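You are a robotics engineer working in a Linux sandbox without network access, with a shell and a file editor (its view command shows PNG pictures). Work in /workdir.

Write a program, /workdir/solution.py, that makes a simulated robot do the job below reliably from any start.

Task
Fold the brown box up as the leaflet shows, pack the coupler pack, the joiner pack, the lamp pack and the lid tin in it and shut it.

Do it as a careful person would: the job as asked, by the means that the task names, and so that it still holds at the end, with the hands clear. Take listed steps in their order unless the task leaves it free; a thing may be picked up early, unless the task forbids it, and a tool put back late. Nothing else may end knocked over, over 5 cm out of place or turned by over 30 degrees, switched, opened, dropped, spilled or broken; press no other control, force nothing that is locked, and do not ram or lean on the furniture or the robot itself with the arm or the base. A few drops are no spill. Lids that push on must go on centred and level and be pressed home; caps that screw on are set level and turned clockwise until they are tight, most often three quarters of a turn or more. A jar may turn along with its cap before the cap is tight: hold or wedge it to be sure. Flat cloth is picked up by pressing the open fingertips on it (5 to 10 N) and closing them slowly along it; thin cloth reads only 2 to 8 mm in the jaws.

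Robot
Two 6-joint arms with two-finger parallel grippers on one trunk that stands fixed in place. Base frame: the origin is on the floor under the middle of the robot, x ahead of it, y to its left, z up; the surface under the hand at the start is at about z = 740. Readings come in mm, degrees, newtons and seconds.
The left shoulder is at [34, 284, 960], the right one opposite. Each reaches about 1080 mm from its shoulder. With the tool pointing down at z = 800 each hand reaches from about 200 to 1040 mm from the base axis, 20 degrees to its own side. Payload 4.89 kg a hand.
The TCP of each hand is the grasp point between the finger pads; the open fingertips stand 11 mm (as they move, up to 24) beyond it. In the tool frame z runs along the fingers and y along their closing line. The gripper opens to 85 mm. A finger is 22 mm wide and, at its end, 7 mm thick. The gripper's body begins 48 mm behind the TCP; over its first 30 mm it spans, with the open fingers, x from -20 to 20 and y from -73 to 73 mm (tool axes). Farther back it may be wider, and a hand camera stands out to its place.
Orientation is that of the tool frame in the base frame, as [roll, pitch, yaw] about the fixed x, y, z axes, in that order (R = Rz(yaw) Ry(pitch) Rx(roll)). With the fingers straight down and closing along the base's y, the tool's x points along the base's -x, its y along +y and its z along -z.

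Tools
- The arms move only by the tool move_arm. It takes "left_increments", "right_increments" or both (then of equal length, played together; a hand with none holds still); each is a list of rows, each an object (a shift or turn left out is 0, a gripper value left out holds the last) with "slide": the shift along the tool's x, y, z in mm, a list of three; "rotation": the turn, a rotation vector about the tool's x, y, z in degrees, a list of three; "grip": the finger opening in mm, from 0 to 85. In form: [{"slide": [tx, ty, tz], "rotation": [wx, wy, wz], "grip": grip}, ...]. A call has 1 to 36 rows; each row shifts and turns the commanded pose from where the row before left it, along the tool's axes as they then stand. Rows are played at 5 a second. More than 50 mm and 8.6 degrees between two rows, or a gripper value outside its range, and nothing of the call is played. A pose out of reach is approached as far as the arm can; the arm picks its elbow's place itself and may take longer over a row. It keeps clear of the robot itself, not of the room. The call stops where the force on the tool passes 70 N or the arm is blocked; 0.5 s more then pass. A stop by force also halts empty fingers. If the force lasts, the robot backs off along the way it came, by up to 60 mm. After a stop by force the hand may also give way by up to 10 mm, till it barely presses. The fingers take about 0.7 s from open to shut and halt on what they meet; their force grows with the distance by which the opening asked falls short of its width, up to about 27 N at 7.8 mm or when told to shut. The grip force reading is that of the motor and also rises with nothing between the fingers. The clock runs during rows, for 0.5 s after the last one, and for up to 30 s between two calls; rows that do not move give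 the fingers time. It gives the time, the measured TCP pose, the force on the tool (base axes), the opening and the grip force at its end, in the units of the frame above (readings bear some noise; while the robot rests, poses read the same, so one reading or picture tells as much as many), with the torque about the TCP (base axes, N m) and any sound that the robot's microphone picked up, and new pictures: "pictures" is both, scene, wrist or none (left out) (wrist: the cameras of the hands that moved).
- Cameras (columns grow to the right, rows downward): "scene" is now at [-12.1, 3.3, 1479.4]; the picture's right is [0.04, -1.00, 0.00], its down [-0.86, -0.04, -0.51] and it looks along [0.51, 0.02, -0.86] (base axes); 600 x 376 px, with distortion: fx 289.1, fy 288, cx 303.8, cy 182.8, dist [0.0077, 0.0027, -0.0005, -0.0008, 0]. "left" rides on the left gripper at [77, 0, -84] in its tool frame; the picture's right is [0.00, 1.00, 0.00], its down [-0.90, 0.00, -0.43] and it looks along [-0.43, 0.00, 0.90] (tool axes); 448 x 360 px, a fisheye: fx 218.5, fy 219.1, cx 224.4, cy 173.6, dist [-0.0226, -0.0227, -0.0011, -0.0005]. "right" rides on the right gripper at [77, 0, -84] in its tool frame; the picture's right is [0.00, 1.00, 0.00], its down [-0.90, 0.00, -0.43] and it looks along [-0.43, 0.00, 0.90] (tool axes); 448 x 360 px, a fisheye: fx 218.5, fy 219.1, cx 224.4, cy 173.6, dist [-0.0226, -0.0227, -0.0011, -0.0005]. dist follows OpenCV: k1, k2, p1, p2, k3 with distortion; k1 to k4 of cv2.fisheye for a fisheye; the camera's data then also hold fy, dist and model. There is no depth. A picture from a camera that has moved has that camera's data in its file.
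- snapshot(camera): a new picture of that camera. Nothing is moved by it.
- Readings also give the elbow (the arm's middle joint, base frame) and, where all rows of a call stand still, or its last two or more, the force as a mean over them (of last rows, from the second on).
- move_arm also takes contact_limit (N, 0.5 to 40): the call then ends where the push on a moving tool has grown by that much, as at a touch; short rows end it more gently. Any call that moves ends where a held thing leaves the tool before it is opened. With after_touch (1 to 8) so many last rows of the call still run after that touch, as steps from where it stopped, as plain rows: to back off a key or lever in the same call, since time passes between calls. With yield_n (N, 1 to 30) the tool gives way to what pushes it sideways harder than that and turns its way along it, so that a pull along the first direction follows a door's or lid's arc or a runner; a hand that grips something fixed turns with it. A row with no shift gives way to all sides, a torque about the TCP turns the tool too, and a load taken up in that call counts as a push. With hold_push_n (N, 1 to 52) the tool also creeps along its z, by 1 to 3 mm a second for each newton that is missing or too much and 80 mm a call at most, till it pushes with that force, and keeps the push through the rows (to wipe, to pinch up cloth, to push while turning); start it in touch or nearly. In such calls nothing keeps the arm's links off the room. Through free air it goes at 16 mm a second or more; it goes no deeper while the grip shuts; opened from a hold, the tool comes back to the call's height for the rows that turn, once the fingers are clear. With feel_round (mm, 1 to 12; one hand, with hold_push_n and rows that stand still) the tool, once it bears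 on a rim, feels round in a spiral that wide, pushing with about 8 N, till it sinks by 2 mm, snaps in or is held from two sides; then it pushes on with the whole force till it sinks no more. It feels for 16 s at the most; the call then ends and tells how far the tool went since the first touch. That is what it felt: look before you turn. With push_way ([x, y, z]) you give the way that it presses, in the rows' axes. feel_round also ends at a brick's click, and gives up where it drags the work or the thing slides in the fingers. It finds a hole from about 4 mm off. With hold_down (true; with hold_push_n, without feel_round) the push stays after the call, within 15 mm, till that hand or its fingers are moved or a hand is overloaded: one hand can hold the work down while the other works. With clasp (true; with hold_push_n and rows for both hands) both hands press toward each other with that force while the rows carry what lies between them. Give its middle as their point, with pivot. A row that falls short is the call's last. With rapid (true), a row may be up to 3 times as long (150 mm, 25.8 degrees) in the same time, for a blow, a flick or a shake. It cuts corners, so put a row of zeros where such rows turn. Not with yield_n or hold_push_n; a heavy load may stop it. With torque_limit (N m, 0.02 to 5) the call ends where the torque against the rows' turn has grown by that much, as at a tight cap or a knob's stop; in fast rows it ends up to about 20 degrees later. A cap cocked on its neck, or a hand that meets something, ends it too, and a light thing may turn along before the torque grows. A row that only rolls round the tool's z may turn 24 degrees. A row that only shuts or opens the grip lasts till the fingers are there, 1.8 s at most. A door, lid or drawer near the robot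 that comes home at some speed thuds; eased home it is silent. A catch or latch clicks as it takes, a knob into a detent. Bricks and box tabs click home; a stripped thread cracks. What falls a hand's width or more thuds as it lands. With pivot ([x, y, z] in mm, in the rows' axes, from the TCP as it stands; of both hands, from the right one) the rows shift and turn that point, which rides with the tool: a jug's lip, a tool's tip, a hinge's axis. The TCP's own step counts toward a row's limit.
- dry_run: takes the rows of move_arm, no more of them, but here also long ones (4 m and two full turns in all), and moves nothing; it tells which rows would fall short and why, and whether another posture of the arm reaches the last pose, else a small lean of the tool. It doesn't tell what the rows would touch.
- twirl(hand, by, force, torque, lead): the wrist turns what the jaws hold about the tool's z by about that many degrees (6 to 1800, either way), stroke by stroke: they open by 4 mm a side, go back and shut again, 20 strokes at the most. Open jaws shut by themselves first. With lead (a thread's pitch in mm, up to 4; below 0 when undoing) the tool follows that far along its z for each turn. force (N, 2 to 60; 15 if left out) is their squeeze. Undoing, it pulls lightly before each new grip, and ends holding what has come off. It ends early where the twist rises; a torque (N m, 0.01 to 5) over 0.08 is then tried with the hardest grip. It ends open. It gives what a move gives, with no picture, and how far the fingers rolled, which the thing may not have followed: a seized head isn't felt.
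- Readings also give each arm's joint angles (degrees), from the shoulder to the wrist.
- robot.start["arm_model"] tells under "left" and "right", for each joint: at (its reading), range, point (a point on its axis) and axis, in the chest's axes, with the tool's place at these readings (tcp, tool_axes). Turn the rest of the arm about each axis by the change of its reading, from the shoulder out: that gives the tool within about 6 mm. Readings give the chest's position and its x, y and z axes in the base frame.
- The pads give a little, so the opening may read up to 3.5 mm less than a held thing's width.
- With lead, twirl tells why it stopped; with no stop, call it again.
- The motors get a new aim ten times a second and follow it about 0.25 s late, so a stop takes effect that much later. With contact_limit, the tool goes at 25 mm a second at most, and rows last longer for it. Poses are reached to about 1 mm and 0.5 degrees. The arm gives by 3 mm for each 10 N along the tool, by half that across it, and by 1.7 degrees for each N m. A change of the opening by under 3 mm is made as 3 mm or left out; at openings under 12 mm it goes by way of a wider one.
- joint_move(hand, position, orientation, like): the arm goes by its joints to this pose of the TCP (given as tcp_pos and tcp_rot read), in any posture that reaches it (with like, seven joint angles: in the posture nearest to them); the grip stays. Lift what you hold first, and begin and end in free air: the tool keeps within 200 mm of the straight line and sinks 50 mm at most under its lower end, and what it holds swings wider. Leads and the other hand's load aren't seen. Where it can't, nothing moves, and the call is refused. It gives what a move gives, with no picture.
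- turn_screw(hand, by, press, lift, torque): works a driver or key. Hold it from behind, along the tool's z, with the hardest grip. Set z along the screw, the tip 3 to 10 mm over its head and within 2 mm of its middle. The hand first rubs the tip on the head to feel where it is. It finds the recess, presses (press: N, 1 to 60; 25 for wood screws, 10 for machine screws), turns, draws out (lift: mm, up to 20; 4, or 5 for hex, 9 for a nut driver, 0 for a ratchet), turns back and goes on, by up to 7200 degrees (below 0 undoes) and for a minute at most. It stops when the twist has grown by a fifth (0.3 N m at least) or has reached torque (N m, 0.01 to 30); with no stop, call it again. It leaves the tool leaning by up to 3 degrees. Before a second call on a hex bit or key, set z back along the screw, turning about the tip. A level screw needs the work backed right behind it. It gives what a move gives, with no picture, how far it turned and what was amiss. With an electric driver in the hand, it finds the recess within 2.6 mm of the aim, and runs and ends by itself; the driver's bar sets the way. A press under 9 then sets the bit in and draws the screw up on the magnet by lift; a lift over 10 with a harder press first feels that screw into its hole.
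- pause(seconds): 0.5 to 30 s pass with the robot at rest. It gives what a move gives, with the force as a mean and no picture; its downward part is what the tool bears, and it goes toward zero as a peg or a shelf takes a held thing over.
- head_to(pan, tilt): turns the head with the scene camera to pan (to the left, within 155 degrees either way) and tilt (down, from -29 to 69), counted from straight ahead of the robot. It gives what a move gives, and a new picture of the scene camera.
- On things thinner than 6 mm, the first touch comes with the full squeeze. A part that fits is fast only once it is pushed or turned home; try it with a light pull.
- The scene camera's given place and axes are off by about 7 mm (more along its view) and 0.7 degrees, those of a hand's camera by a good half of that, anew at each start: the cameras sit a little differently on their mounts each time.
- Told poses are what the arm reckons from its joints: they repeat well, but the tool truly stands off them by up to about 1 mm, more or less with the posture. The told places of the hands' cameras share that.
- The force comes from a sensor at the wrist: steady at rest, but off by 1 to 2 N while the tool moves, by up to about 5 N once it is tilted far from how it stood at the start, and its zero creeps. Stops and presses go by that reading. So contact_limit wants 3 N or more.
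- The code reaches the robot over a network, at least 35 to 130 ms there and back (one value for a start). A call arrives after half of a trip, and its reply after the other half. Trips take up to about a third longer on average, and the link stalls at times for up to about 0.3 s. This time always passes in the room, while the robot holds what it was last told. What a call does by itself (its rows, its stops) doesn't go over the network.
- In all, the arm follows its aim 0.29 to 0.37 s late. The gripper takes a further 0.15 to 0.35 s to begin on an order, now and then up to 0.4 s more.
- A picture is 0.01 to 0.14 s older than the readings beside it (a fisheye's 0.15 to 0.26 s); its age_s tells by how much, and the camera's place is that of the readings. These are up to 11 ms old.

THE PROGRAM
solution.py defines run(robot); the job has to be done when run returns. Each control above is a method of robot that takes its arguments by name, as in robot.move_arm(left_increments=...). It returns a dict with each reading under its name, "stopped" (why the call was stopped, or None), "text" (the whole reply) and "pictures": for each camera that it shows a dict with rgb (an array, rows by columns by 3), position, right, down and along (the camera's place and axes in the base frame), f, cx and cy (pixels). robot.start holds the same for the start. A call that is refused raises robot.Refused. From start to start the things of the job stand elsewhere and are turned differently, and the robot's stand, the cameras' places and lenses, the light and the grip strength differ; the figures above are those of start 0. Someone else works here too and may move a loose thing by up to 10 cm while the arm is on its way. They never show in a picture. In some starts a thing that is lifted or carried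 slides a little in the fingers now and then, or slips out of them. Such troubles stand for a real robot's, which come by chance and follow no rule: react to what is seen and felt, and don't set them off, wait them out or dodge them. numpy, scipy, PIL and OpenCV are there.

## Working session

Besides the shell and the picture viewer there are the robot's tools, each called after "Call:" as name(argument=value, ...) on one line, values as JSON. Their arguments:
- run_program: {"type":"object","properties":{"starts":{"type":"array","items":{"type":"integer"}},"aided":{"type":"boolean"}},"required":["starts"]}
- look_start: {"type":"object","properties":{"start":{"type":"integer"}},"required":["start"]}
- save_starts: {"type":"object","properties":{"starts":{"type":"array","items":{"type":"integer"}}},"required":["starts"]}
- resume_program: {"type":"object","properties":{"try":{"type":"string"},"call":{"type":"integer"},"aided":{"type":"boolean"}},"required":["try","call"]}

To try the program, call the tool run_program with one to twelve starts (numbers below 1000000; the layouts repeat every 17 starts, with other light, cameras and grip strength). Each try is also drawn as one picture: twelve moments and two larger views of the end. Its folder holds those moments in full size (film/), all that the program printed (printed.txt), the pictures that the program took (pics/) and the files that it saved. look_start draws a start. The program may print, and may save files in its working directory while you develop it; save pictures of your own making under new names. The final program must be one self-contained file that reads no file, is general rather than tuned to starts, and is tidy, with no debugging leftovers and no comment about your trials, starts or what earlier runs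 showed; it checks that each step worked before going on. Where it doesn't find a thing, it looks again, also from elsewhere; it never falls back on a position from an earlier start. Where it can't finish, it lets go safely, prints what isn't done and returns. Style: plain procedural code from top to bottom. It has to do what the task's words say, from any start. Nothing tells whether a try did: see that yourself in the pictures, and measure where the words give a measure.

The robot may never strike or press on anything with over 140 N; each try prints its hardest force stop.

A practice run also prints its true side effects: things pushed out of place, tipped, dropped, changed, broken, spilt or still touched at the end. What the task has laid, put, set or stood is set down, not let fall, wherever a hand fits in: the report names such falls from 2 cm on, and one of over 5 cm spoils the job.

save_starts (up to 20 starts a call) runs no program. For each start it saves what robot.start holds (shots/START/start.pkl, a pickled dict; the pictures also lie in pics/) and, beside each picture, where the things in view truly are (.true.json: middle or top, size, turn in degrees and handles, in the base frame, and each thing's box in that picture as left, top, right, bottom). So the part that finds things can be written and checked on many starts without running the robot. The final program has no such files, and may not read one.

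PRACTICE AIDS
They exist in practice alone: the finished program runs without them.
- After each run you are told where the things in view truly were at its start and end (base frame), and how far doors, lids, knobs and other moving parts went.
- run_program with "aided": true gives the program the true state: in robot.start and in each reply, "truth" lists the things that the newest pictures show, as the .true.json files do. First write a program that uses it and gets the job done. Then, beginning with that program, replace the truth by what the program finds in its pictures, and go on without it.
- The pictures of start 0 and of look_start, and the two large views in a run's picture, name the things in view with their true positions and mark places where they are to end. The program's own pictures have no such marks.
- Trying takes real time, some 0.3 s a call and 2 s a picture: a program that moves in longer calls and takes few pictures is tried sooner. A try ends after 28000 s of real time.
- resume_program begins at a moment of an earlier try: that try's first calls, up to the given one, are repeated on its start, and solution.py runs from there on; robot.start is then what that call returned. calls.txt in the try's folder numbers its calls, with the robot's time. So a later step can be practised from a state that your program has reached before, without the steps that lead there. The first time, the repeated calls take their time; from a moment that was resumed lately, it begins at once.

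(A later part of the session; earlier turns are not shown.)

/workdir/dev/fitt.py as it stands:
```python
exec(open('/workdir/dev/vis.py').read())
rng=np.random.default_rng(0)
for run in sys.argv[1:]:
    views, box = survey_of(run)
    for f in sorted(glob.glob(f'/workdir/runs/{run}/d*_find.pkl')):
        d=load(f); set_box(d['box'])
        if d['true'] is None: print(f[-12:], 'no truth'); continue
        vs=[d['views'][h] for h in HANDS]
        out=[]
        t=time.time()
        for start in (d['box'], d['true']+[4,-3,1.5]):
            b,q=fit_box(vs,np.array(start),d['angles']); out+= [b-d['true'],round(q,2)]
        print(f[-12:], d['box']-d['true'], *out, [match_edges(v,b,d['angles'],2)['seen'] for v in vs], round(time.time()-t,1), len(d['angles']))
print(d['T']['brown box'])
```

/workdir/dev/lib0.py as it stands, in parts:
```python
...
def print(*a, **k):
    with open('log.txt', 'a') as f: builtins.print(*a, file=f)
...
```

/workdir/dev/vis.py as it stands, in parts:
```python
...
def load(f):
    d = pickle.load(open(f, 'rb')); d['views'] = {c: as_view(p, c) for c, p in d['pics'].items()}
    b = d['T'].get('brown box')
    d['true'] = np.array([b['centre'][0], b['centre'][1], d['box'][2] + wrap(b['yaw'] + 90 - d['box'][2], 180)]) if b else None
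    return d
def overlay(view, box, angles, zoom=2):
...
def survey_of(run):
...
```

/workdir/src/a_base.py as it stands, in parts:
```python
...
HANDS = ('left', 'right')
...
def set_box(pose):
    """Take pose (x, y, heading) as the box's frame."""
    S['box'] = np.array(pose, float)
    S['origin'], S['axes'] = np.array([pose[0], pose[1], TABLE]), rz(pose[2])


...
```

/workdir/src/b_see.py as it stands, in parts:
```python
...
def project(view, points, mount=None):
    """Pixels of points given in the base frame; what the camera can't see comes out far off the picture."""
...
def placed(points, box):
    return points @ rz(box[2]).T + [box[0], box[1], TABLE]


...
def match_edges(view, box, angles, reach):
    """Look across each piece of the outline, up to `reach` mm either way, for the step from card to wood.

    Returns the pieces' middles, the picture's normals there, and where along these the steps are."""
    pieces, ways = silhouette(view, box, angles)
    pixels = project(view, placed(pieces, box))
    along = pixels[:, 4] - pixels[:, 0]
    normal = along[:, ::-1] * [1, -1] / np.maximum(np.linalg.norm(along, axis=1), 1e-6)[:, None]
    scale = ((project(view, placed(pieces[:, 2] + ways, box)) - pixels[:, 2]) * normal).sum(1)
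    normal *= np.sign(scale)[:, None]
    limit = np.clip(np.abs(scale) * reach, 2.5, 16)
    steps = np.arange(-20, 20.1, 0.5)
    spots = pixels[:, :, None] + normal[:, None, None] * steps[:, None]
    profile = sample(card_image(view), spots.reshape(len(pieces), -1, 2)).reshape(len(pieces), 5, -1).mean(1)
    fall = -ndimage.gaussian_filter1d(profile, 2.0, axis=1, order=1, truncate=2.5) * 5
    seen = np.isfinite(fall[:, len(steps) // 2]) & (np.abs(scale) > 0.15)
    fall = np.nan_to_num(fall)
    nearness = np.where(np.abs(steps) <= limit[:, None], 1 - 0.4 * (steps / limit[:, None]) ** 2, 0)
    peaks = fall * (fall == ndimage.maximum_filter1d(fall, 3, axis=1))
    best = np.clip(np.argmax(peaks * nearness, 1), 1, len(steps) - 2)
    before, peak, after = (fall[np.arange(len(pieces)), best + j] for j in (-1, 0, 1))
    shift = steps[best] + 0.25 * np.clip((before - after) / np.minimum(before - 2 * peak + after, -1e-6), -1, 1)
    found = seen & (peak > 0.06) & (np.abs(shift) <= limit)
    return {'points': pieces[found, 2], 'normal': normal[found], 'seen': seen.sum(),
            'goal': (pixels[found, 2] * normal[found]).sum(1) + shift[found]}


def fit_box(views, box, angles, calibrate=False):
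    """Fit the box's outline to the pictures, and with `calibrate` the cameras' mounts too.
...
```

View /workdir/v/m.png

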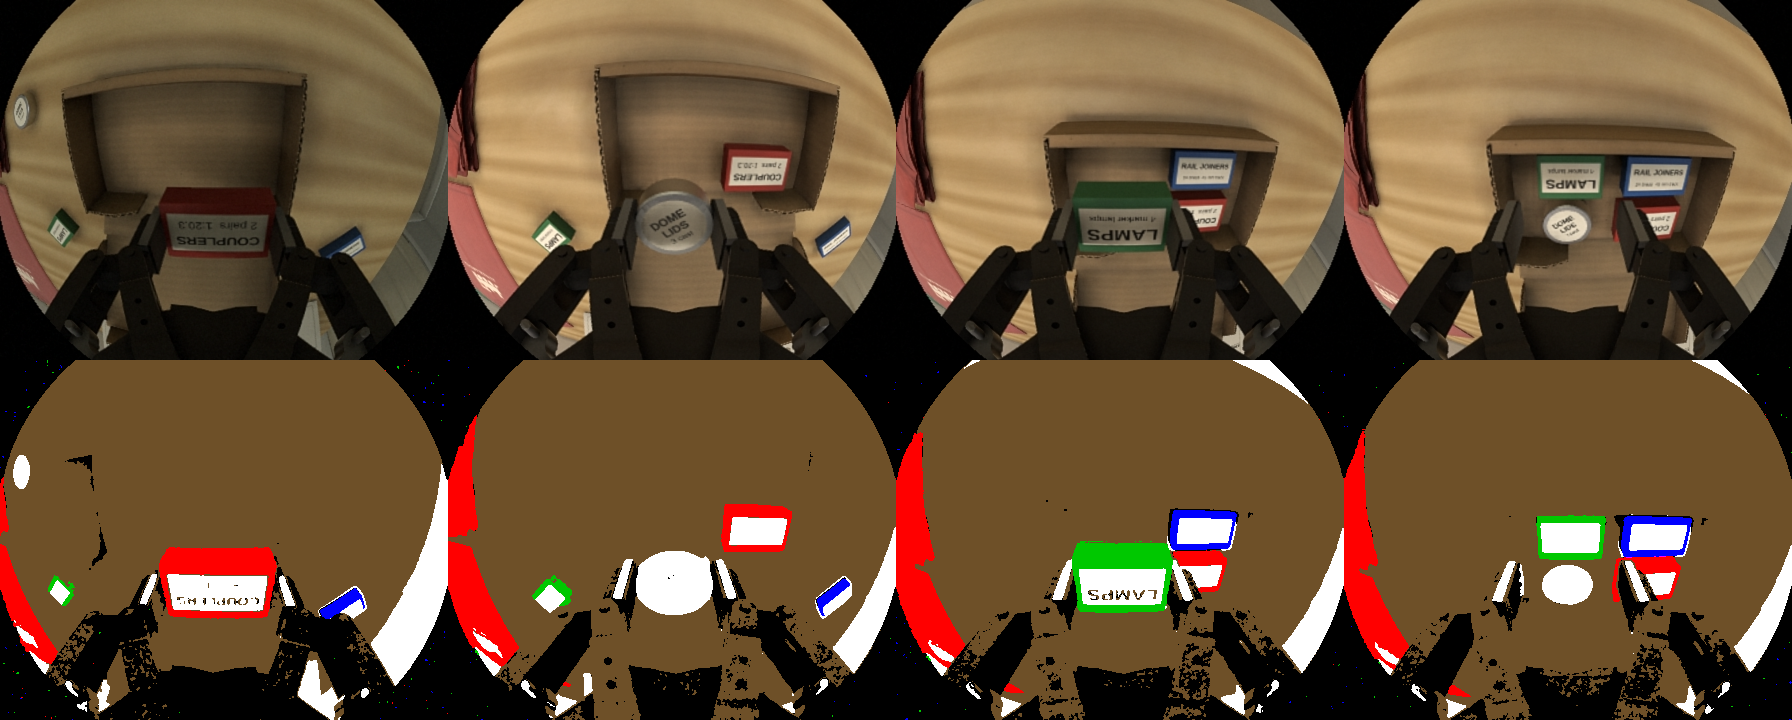

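```bash
cd /workdir && cat > dev/hyp.py <<'E'
exec(open('/workdir/dev/vis.py').read())
def tally(views, box, angles):
    hit=seen=0
    for v in views:
        e=match_edges(v,box,angles,3)
        err=(project(v,placed(e['points'],box))*e['normal']).sum(1)-e['goal']
        hit+=np.exp(-(err/2.0)**2).sum(); seen+=e['seen']
    return hit-0.5*seen
for run in sys.argv[1:]:
    survey_of(run); prev={}
    for f in sorted(glob.glob(f'/workdir/runs/{run}/d*_find.pkl')):
        d=load(f); set_box(d['box']); A=d['angles']
        new=[k for k in A if k not in prev and k not in ('lid','top')]; prev=A
        if not new: continue
        vs=[d['views'][h] for h in HANDS]; box,_=fit_box(vs,d['true'],A)
        for k in new:
            opts=range(0,121,15)
            print(f[-12:-9],k,A[k],np.array([tally(vs,box,{**A,k:a}) for a in opts]).round().astype(int), round(tally(vs,box,A)))
E
python3 dev/hyp.py 048_start0 048_start1 048_start4 | cut -c1-110
```

```text
048_start0 scene [ 12. -14.   0.] coarse [ 0. -2.  0.] fit [ 0.02 -0.19 -0.27] 0.91 [ 4.52 -1.81 -5.04  0.25  
d10 ('side', 1) 81 [31 30 38 45 50 66 65 51 46] 66
d12 ('side', -1) 81 [57 60 63 69 69 80 85 81 83] 86
d12 ('ear', -1, -1) 88 [78 78 78 79 79 80 86 82 82] 86
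d12 ('ear', -1, 1) 88 [84 82 82 82 83 82 86 84 84] 86
d14 ('ear', 1, -1) 88 [73 72 74 74 73 74 78 75 73] 77
d14 ('ear', 1, 1) 88 [72 72 72 73 74 76 77 77 78] 77
d16 front 38 [-12  14   0  -9  -8  -9  -7  -8  -9] 1
d16 inner 82 [  1 -13  -9  -9  -5   0   0  -1  -4] 1
d20 flap 81 [24 27 31 30 33 40 34 28 27] 54
d22 ('wing', -1) 94 [41 43 44 44 45 54 56 55 51] 56
d24 ('wing', 1) 94 [61 64 65 71 72 72 74 74 70] 75
d27 back 42 [ 6 14 32 40 29 28 30 40 41] 48
048_start1 scene [  3. -10.   0.] coarse [ 3. -1.  0.] fit [1.58 0.93 0.52] 0.81 [ 4.43 -1.72 -9.48  0.43 -0.5
d10 ('side', -1) 81 [28 29 33 47 48 67 64 52 46] 68
d12 ('side', 1) 81 [35 39 43 48 49 61 65 63 69] 67
d12 ('ear', 1, -1) 88 [61 62 62 63 64 67 67 68 69] 67
d12 ('ear', 1, 1) 88 [63 63 64 64 63 64 67 66 65] 67
d14 ('ear', -1, -1) 88 [50 50 51 51 51 51 55 52 51] 55
d14 ('ear', -1, 1) 88 [49 49 49 50 51 53 55 55 56] 55
d16 front 38 [-12   8   6  -8  -8 -13 -11 -11 -13] 10
d16 inner 82 [-1  0  3  4  7  9  8  5  0] 10
d20 flap 81 [25 23 26 26 26 32 34 28 28] 53
d22 ('wing', 1) 94 [53 54 53 53 54 61 68 66 62] 68
d24 ('wing', -1) 94 [75 74 79 85 80 80 85 84 81] 85
d27 back 42 [36 48 27 32 24 24 26 30 29] 32
048_start4 scene [-21.  -3.  -1.] coarse [ 0. -3.  1.] fit [ 0.11 -0.48  0.46] 0.81 [ 4.05  0.02 -3.12 -0.04  
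d10 ('side', -1) 81 [38 40 43 48 51 67 75 64 60] 76
d12 ('side', 1) 81 [13 17 21 23 23 39 46 39 39] 47
d12 ('ear', 1, -1) 88 [42 43 45 47 46 47 47 47 46] 47
d12 ('ear', 1, 1) 88 [46 45 46 46 46 46 47 47 47] 47
d14 ('ear', -1, -1) 88 [38 40 40 40 40 39 43 40 41] 42
d14 ('ear', -1, 1) 88 [37 37 37 37 38 41 42 42 44] 42
d16 front 38 [-10  19   2  -2  -5  -7  -7  -8  -6] 3
d16 inner 82 [  2 -10  -7  -7  -5   3   3   3  -1] 3
d20 flap 81 [20 20 20 21 21 28 32 26 25] 52
d22 ('wing', 1) 94 [37 35 36 35 35 46 49 49 45] 51
```

```bash
cd /workdir && cat > dev/ov.py <<'E'
exec(open('/workdir/dev/vis.py').read())
rows=[]
for spec in sys.argv[1:]:
    run,n=spec.split(':'); survey_of(run); d=load(glob.glob(f'/workdir/runs/{run}/d{n}_*.pkl')[0]); set_box(d['box'])
    vs=[d['views'][h] for h in HANDS if h in d['views']]; box,q=fit_box(vs,d['true'],d['angles'])
    print(q,{n[10:]:round(t['now']) for n,t in d['T'].items() if 'now' in t and 'box' in n})
    rows.append(np.hstack([overlay(v,box,d['angles']) for v in vs]))
cv2.imwrite('/workdir/v/m.png',np.vstack(rows)[...,::-1])
E
python3 dev/ov.py 048_start0:16 048_start1:27 | grep -v scene
```

```text
0.5344827586206896 {'right back ear': 88, 'back wall': 0, 'right side': 81, 'inner wall': 84, 'left back ear': 87, 'right front ear': 87, 'front wall': 38, 'left side': 81, 'left front ear': 88, 'lid': 0}
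0.7066666666666667 {'left lid wing': 96, 'right side': 89, 'left back ear': 87, 'lid flap': 78, 'left side': 89, 'right back ear': 87, 'lid': 0, 'wall top': 79}
```

View /workdir/v/m.png

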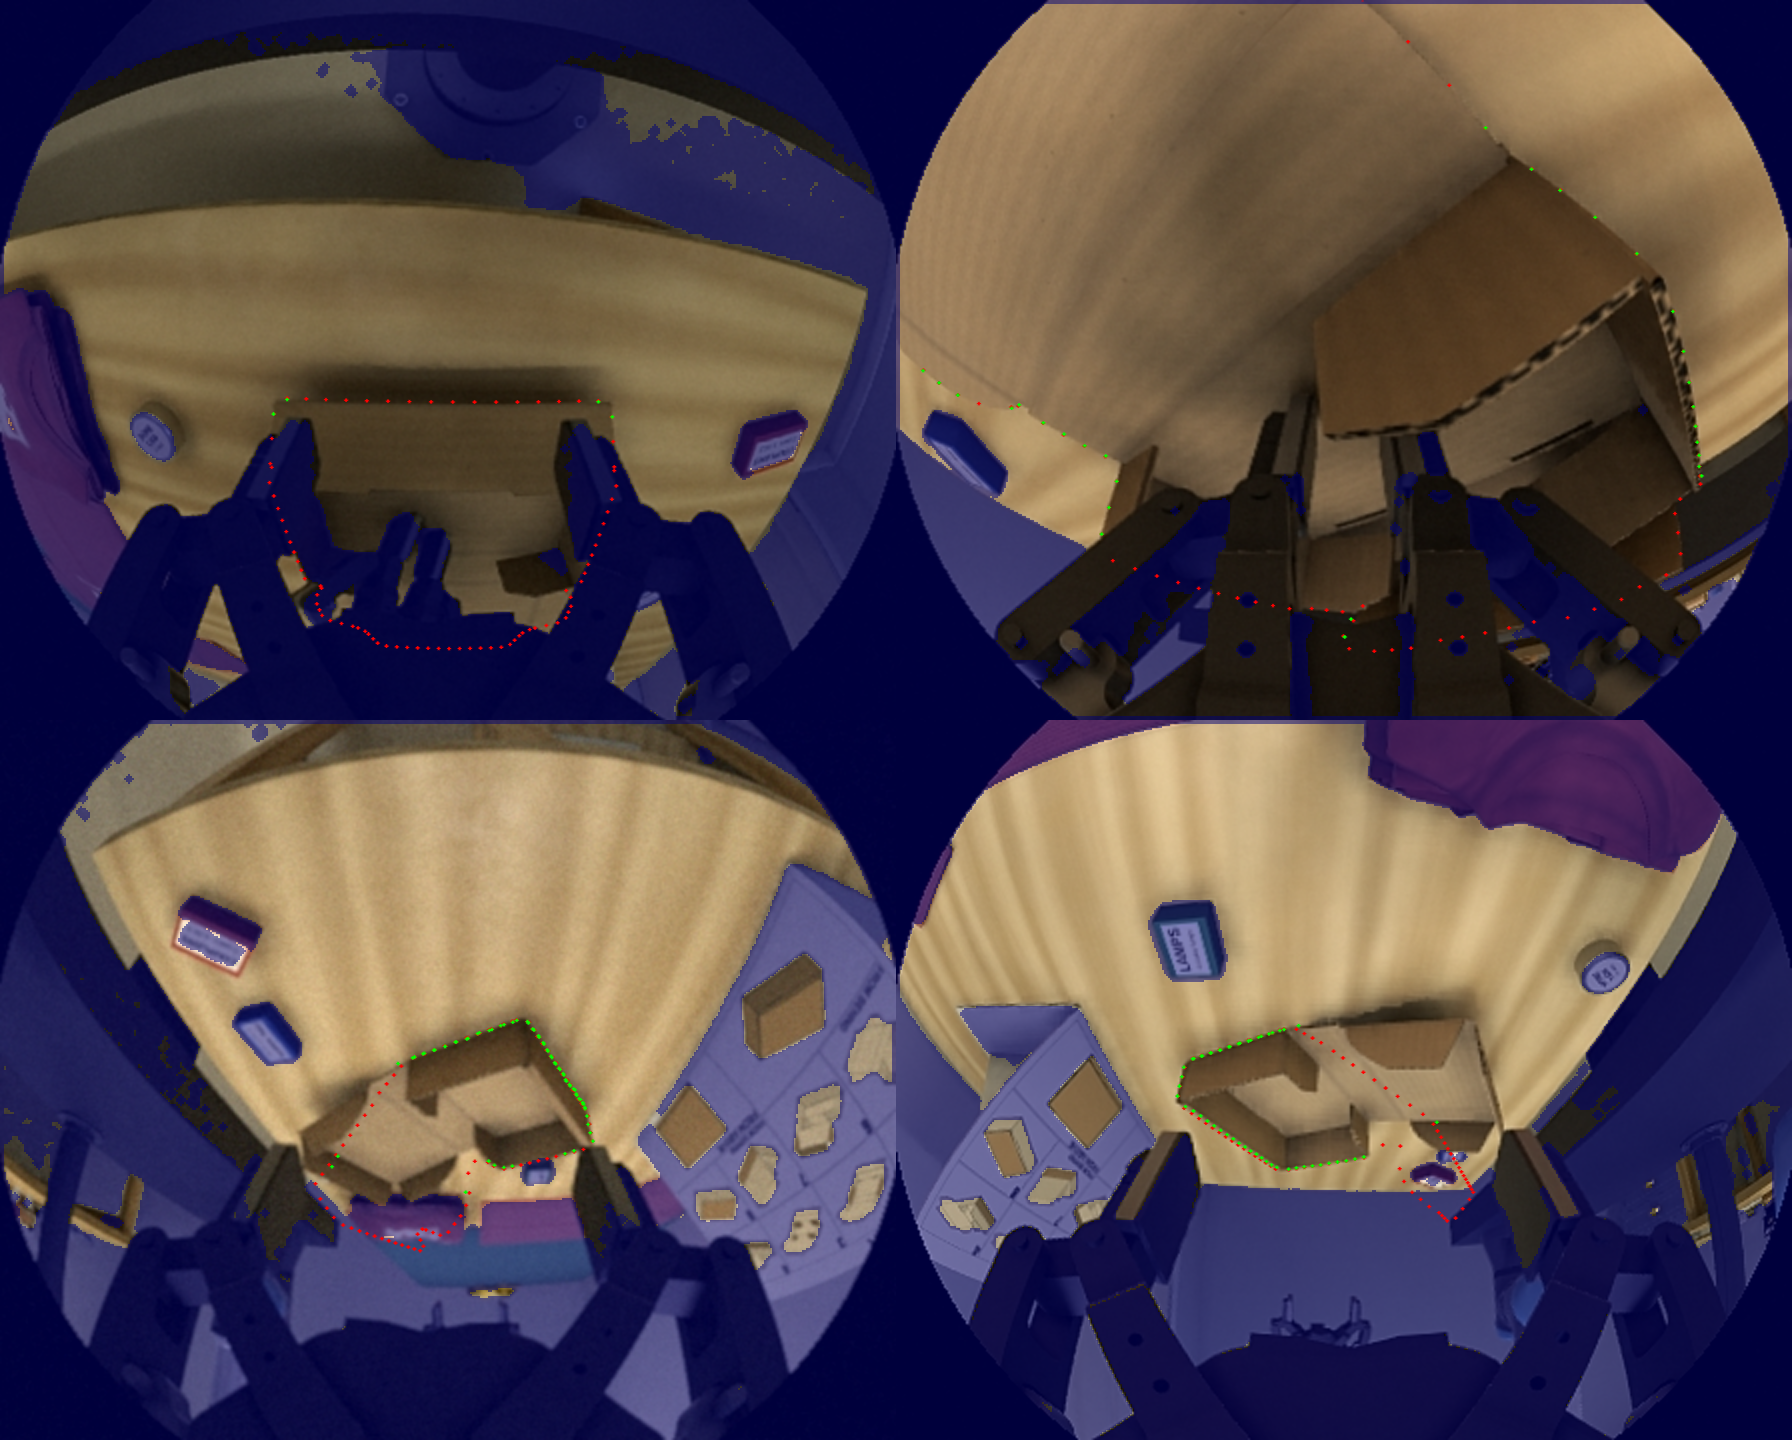

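```bash
cd /workdir && grep -v "^     " runs/048_start0/log.txt | cut -c1-170 | head -120; grep -h "ear \|overfolded\|catch" runs/048_start[14]/log.txt | cut -c1-110
```

```text
box [433. -70.   4.]
[46] hold | r [  1.7 -45.1   4.8] F[-0.8  1.5 22.4] w23 
[57] catch 1 2 edge off -0.5 | l [  0.3 147.    0.4] F[ 0.8 12.1  7. ] w50 
[60] lifted | l [  0.4 106.4  45.9] F[0.3 3.  8.2] w50 
[82] overfolded 4.6 | l [ 0.6 79.2 25.4] F[1.  3.8 3.3] w50 
[98] hold | l [ 0.3 44.9  5.3] F[-2.6  2.6 25. ] w21 
[108] catch 0 2 edge off -0.2 | r [  -0.1 -147.3    0.6] F[  0.9 -12.2   4. ] w50 
[111] lifted | r [  -0.5 -106.3   44.1] F[ 0.4 -1.9  1.4] w50 
[133] overfolded 4.7 | r [ -0.6 -79.8  26. ] F[ 1.  -4.1  2.4] w51 
[147] ear | r [-29.5 -65.3  12.1] F[-0.4  1.2  1.1] w0 
[160] ear | r [ 29.5 -65.4  11.5] F[0.4 1.2 0.6] w0 
[182] hold | r [  0.6 -44.7   5.3] F[-2.9 -0.3 26.7] w21 
[195] ear | l [-29.6  65.4  11.9] F[ 0.1 -0.9  0.7] w0 
[209] ear | l [29.5 64.7 11.7] F[ 1.2 -0.8  0.6] w0 
[230] hold | r [ 20.8 -11.7   6.3] F[-6.2  0.3 39.7] w22 
[241] catch 0 1 edge off 1.3 | l [-164.3    0.3    0.4] F[-11.6  -0.2   4.6] w36 
[244] lifted | l [-130.7   -0.6   36.5] F[-3.8 -0.2  2.3] w37 
[258] overfolded 3.2 | l [-95.2  -0.6  15.8] F[-2.4  0.3  2.8] w37 
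[267] catch 0 2 edge off -1.2 | l [-120.1    0.1    0.3] F[-7.4 -0.1  3.9] w36 
[270] lifted | l [-76.2  -0.1  50.5] F[-3.1  0.5  4.4] w37 
   find [4. 1. 0.] True
[279] straddle | l [-71.1  15.4  32.6] F[ 0.8 -0.2  1.1] w74 
[282] scooped | l [-39.9  15.   58.7] F[-2.6  0.1 -1.8] w63 
[283] (-62, 35, 42, 40) | l [-47.9  14.8  49.6] F[-1.3  0.1  0.7] w41 
[284] (-62, 35, 33, 38) | l [-47.   14.4  46.1] F[-1.6 -0.5 -0.7] w38 
[286] (-62, 35, 19, 33) | l [-46.4  14.5  40.4] F[-0.7 -0.2  0.6] w32 
[288] (-61.5, 34, 3, 26) | l [-47.1  14.4  37.9] F[ 3.  -1.7  5.4] w28 
[289] (-61.3, 27, 0, 21) | l [-48.5  14.4  35.4] F[ 2.5  1.5 19.1] w25 
[291] (-61, 22, 0, 16) | l [-50.1  14.2  30.8] F[ 4.4  0.9 20.8] w22 
[293] (-61, 19, 0, 12) | l [-52.4  14.4  26.2] F[ 3.4 -0.  15.6] w17 
[294] (-61, 17, 0, 8) | l [-55.   14.3  22.2] F[ 3.3 -0.9 12.6] w11 
[296] (-60, 16, 0, 3) | l [-56.2  14.7  20.6] F[ 5.2  2.  12.2] w9 
[297] (-59.5, 14.5, 0, 0) | l [-56.2  14.7  20.5] F[ 7.7  2.  12.4] w9 
[304] press clicks 0 | r [-56.5 -65.2  53.8] F[-5.8  0.3 41.1] w0 | l [-56.7  14.3  20.5] F[ 3.  -1.   0.9] w9 
[305] grip 6 clicks 0 | r [-56.3 -65.3  53.5] F[-5.8  0.1 43.2] w0 | l [-56.8  14.4  20.4] F[ 3.1 -1.4  1. ] w9 
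[307] grip 9 clicks 2 | r [-55.4 -65.2  52.2] F[-3.4  0.4 42.8] w0 | l [-56.6  14.6  20.7] F[ 2.  -0.1  0.2] w10 
[329] hold | l [120.1  -1.    6.9] F[-4.6  3.7 36.9] w21 
[344] catch 1 2 edge off 0.2 | r [259.8   0.7   0.8] F[13.3  3.1  0.4] w37 
[347] lifted | r [226.8   0.5  38.4] F[ 4.3 -0.9  7.6] w37 
[364] overfolded 5.6 | r [205.2   1.   22. ] F[ 4.7 -0.2  3.6] w36 
[385] hold | l [160.8  34.6   5.2] F[-3.   2.6 30.3] w21 
[395] catch 0 2 edge off 1.1 | r [ 171.5 -135.1    0.5] F[  0.4 -11.2   2.2] w14 
[398] lifted | r [ 172.  -103.2   34.8] F[ 0.5 -2.6  1.6] w14 
[410] overfolded 2.0 | r [171.3 -73.    9.1] F[-1.4  0.2  2.8] w14 
[427] hold | r [160.8 -35.1   5.1] F[-5.5 -0.6 30.5] w22 
[438] catch 0 2 edge off 0.5 | l [172.6 134.5   0.3] F[ 0.9 10.7  5.8] w14 
[441] lifted | l [172.5 102.7  34. ] F[1.8 2.9 1.8] w14 
[452] overfolded 2.9 | l [172.9  72.8  10.4] F[ 1.6 -0.2  3.5] w14 
[474] hold | l [-58.4  35.2  48.6] F[-1.1  3.5 23. ] w0 
[486] catch 1 1 edge off 0.1 | r [225.   19.7   0.3] F[6.7 0.1 4.4] w36 
[489] lifted | r [140.4  19.8 135.5] F[ 1.6 -0.   1.1] w36 
[506] back up | r [ 71.2  19.2 133.5] F[ 2.1 -0.1  0.2] w36 
[528] closing | l [-39.  260.8   4.9] F[0.5 0.2 0.3] w62 
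[529] gripped | l [-39.1 260.8   5.1] F[0.7 0.1 0.7] w62 
[534] carried | l [27.6 35.  81.7] F[ 0.4  0.4 -0.2] w62 
[539] set down | l [27.7 35.   8. ] F[0.2 0.6 1.6] w62 STOP stopped in row 6 (left hand): the force on the tool changed by as much as was as
[541] opened | l [27.6 35.   8.4] F[1.  0.1 0.8] w67 
[556] closing | r [ -53.7 -208.5    4.8] F[0.3 0.9 0.5] w45 
[557] gripped | r [ -53.7 -208.5    4.7] F[0.2 0.7 0.8] w44 
[562] carried | r [ 27.6 -41.1  81.2] F[-1.   0.6  0.2] w44 
[567] set down | r [ 27.1 -41.2   7.7] F[-0.1  0.3  0.9] w44 STOP stopped in row 6 (right hand): the force on the tool changed by as much as was a
[568] opened | r [ 26.9 -41.2   7.4] F[-0.1  0.3  0.8] w50 
[585] closing | l [140.3 196.3   5.2] F[1.1 0.3 0.2] w60 
[586] gripped | l [140.3 196.3   5.3] F[1.  0.5 0.7] w60 
[591] carried | l [-21.   35.9  82.4] F[ 0.9  0.4 -0.3] w60 
[596] set down | l [-21.2  36.1   8.4] F[ 1.  -0.4  0.5] w60 STOP stopped in row 6 (left hand): the force on the tool changed by as much as was as
[598] opened | l [-21.1  36.3   8.9] F[ 0.6 -0.1 -0.1] w65 
[613] closing | r [ 119.  -190.8    5.1] F[-0.3  0.2  0.2] w53 
[615] gripped | r [ 119.1 -190.8    5.3] F[-0.1  0.2  1. ] w51 
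[620] carried | r [-21.5 -38.6  81.8] F[-0.4  0.4  0.4] w51 
[625] set down | r [-20.9 -38.4   7.9] F[0.4 0.2 0.8] w51 STOP stopped in row 6 (right hand): the force on the tool changed by as much as was a
[626] opened | r [-21.  -38.4   8. ] F[0.  0.4 0.5] w57 
[643] hold | l [-58.6  34.7  48.6] F[-0.   3.7 22.2] w0 
[657] lid 50 | r [ 14.2 -31.  107.7] F[18.7 -1.  19.8] w0 | l [-59.7  35.2  48. ] F[-8.6  3.3 22.8] w0 
[658] lid 54 | r [  9.5 -33.6 100.7] F[18.1 -9.6 11.6] w0 | l [-62.9  36.4  48.2] F[-14.8   6.1  23.3] w0 
[660] lid 58 | r [  8.5 -33.6  99.8] F[21.2 -9.9 22.5] w0 | l [-63.1  36.5  48.2] F[-17.2   6.6  22.1] w0 
NOT DONE lid jam
[660] fail | l [-63.1  36.5  48.2] F[-17.2   6.6  22.1] w0 | r [  8.5 -33.6  99.8] F[21.2 -9.9 22.5] w0 
[58] catch 0 1 edge off -0.0 | l [   0.5 -147.5    0.3] F[ 0.2 -9.6  4.9] w51 
[83] overfolded 4.0 | l [  0.4 -79.5  25.3] F[-1.7 -3.6  2.4] w51 
[109] catch 0 1 edge off -0.1 | r [  0.4 147.4   0.5] F[ 2.1 10.   2.9] w51 
[135] overfolded 4.7 | r [ 0.6 79.8 25.5] F[1.  4.  2.7] w51 
[149] ear | r [-29.6  65.3  11.4] F[-0.2 -0.9  0.5] w0 
[163] ear | r [29.5 65.5 11.4] F[ 1.4 -0.8  0.7] w0 
[198] ear | l [-29.8 -65.8  12. ] F[-0.7  0.5  0.6] w0 
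[212] ear | l [ 29.6 -65.1  11.9] F[0.3 0.8 0.7] w0 
[248] catch 0 1 edge off 1.5 | l [-164.5    0.7    0.5] F[-12.6  -0.8   2.7] w36 
[266] overfolded 3.2 | l [-95.4   0.2  16. ] F[-2.   0.1  3.6] w36 
[274] catch 0 1 edge off 1.9 | l [-123.2    0.4    0.3] F[-9.3  1.1  0.8] w36 
[352] catch 0 2 edge off 0.2 | r [259.8  -0.2   0.2] F[15.4 -0.   7.6] w36 
[372] overfolded 3.6 | r [203.2   0.   21.9] F[ 1.9 -0.1  3.4] w36 
[402] catch 0 1 edge off 0.6 | r [172.8 134.6   0.3] F[1.9 9.3 2.3] w14 
[416] overfolded 2.8 | r [173.   72.3   9. ] F[-0.3 -0.1  2.5] w14 
[446] catch 1 2 edge off 0.9 | l [ 172.1 -134.9    0.2] F[  1.3 -12.9   9.5] w14 
[460] overfolded 1.9 | l [172.4 -72.8   9.4] F[-0.1 -0.3  3. ] w14 
[492] catch 0 1 edge off -2.3 | r [222.6 -19.7   0.3] F[6.3 0.5 3.6] w36 
[61] catch 0 2 edge off 0.1 | r [   0.6 -147.6    0.9] F[  0.1 -10.5   1.5] w51 
[87] overfolded 3.3 | r [  0.5 -80.4  26. ] F[-0.2 -4.2  1.2] w50 
[114] catch 0 2 edge off -0.2 | l [  0.  147.3   0.5] F[ 1.6 10.3  6.7] w50 
[139] overfolded 3.6 | l [ 0.4 78.9 25.6] F[1.6 3.1 2.6] w50 
[154] ear | l [-29.2  65.1  11.4] F[-0.3  0.1  0.5] w0 
[167] ear | l [30.1 65.3 11.9] F[ 0.8 -0.4  0.4] w0 
[204] ear | r [-29.3 -64.9  11.8] F[0.1 0.8 0.3] w0 
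[217] ear | r [ 29.6 -65.8  11.6] F[0.5 0.5 0.2] w0 
[252] catch 0 2 edge off 1.3 | r [-164.3   -0.2    0.6] F[-11.9  -0.    7.4] w36 
[269] overfolded 2.4 | r [-94.3  -0.   16.7] F[-0.2  0.4  3.2] w36 
[277] catch 0 1 edge off -0.4 | r [-120.9    0.1    1. ] F[-9.4 -0.7  5.6] w36 
[356] catch 0 2 edge off 0.4 | l [260.   -0.8   0.5] F[14.  -0.2  1. ] w36 
[377] overfolded 5.4 | l [205.1  -1.6  22.3] F[5.6 1.1 2.3] w36 
[408] catch 1 1 edge off 1.1 | l [172.  135.1   0.3] F[-0.7 11.1  4.9] w14 
[423] overfolded 3.1 | l [172.2  72.6   9.7] F[ 0.3 -0.7  3.1] w14 
```

```bash
cd /workdir && python3 - <<'E'
import pickle
d=pickle.load(open('shots/0/start.pkl','rb'))
print([ (j['range']) for j in d['arm_model']['left']['joints']] if 'joints' in d['arm_model']['left'] else d['arm_model']['left'])
print(d.keys())
E
cp src/b_see.py /tmp/b_see0.py
sed -i 's/    fall = np.nan_to_num(fall)$/    fall = np.nan_to_num(np.maximum(fall, -0.6 * fall * (pieces[:, 2, 2:] > 15)))/' src/b_see.py
python3 dev/fitt.py 048_start0 048_start1 048_start4 2>&1 | sed 's/np.int64//g' | grep -E "d1[2-9]|d2[47]|d4" | awk -F']' '{print substr($1,1,4) $2 "]" $3}' | cut -c1-50 | paste - - -
```

```text
{'at': [10.85, 3.1, 0.0, 102.82, 105.92, 89.99, 10.87], 'range': [[-170.0, 170.0], [-95.0, 112.0], [0.0, 0.0], [2.0, 164.0], [-66.0, 273.0], [-170.0, 170.0], [-175.0, 175.0]], 'point': [[60.0, 420.0, 0.0], [34.0, 284.5, 0.0], [34.0, 284.5, 0.0], [81.3, 408.8, 424.4], [451.5, 337.8, 316.8], [427.6, 213.1, 316.8], [525.8, 194.2, 216.8]], 'axis': [[0.0, 0.0, -1.0], [0.1883, 0.9821, 0.0], [0.0, 0.0, 0.0], [0.1883, 0.9821, 0.0], [-0.1883, -0.9821, 0.0], [0.9821, -0.1883, -0.0002], [0.0002, 0.0001, 1.0]], 'slides': [False, False, False, False, False, False, False], 'tcp': [525.7, 194.2, 74.7], 'tool_axes': [[-1.0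, -0.0002, 0.0002], [-0.0002, 1.0, -0.0001], [-0.0002, -0.0001, -1.0]]}
dict_keys(['stopped', 'text', 'time_s', 'left_tcp_pos', 'left_tcp_rot', 'left_contact_force', 'left_moment', 'left_width', 'left_gripper_force', 'left_joint angles', 'left_elbow', 'right_tcp_pos', 'right_tcp_rot', 'right_contact_force', 'right_moment', 'right_width', 'right_gripper_force', 'right_joint angles', 'right_elbow', 'chest position', 'chest axes', 'head pan, tilt', 'pictures', 'arm_model'])
d12_ [-0.94 -0.63 -0.22] 0.92 [-0.94 -0.65 -0.21	d13_ [-0.89 -0.15 -0.03] 0.9 [-0.88 -0.16 -0.03	d14_ [-0.69 -0.01 -0.15] 0.95 [-0.69 -0.01 -0.15
d15_ [-1.31 -0.31 -0.22] 0.82 [-1.31 -0.31 -0.22	d16_ [-0.86 -1.06 -0.28] 0.84 [-0.83 -1.06 -0.27	d17_ [ 0.26 -0.22 -0.34] 0.94 [ 0.27 -0.24 -0.33
d18_ [ 0.5   0.37 -0.14] 0.91 [ 0.51  0.36 -0.14	d19_ [ 0.18  0.11 -0.04] 0.71 [ 0.19  0.07 -0.02	d24_ [-0.2  -1.09 -0.51] 0.96 [-0.19 -1.1  -0.5 
d27_ [ 0.62 -0.75 -0.43] 0.89 [ 0.69 -0.76 -0.37	d44_ [ 0.49 -1.1  -0.29] 0.91 [ 0.5  -1.1  -0.27	d45_ [ 0.83 -0.73 -0.29] 0.87 [ 0.84 -0.74 -0.28
d46_ [ 1.    0.59 -0.2 ] 0.91 [ 1.    0.59 -0.2 	d12_ [0.95 0.81 0.58] 0.85 [0.96 0.81 0.58	d13_ [0.61 0.54 0.26] 0.78 [0.65 0.56 0.27
d14_ [0.64 1.13 0.56] 0.84 [0.65 1.13 0.56	d15_ [1.23 0.64 0.36] 0.77 [1.24 0.66 0.34	d16_ [-0.24  0.26  0.26] 0.77 [-0.22  0.26  0.27
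d17_ [-0.29 -0.35 -0.03] 0.9 [-0.28 -0.36 -0.02	d18_ [0.   0.86 0.13] 0.81 [-0.    0.85  0.13	d19_ [-1.22  0.63  0.19] 0.85 [-1.22  0.63  0.19
d24_ [-0.4  -0.13  0.14] 0.92 [-0.39 -0.14  0.14	d27_ [-27.15 -15.34  -0.18] 0.37 [ 0.5  -0.84 -0.2	d44_ [-1.13 -0.55 -0.27] 0.69 [-1.12 -0.56 -0.25
d45_ [-0.84  0.59  0.02] 0.63 [-0.84  0.58  0.04	d46_ [-0.27  1.1  -0.24] 0.66 [-0.27  1.09 -0.23	d47_ [-0.83 -0.92 -0.38] 0.68 [-0.75 -0.9  -0.41
d12_ [-0.4  -1.73 -0.07] 0.78 [-0.38 -1.72 -0.07	d13_ [ 0.03 -1.33 -0.49] 0.81 [ 0.03 -1.34 -0.49	d14_ [-0.83 -1.64 -0.32] 0.76 [-0.83 -1.65 -0.32
d15_ [-0.75 -0.67 -0.29] 0.78 [-0.75 -0.7  -0.29	d16_ [ 0.34 -0.07 -0.52] 0.71 [ 0.36 -0.06 -0.51	d17_ [ 1.   -1.85  0.5 ] 0.75 [ 1.02 -1.87  0.52
d18_ [ 0.66 -0.58  0.32] 0.74 [ 0.79 -0.59  0.36	d19_ [0.   0.91 0.15] 0.46 [0.07 0.84 0.18	
```

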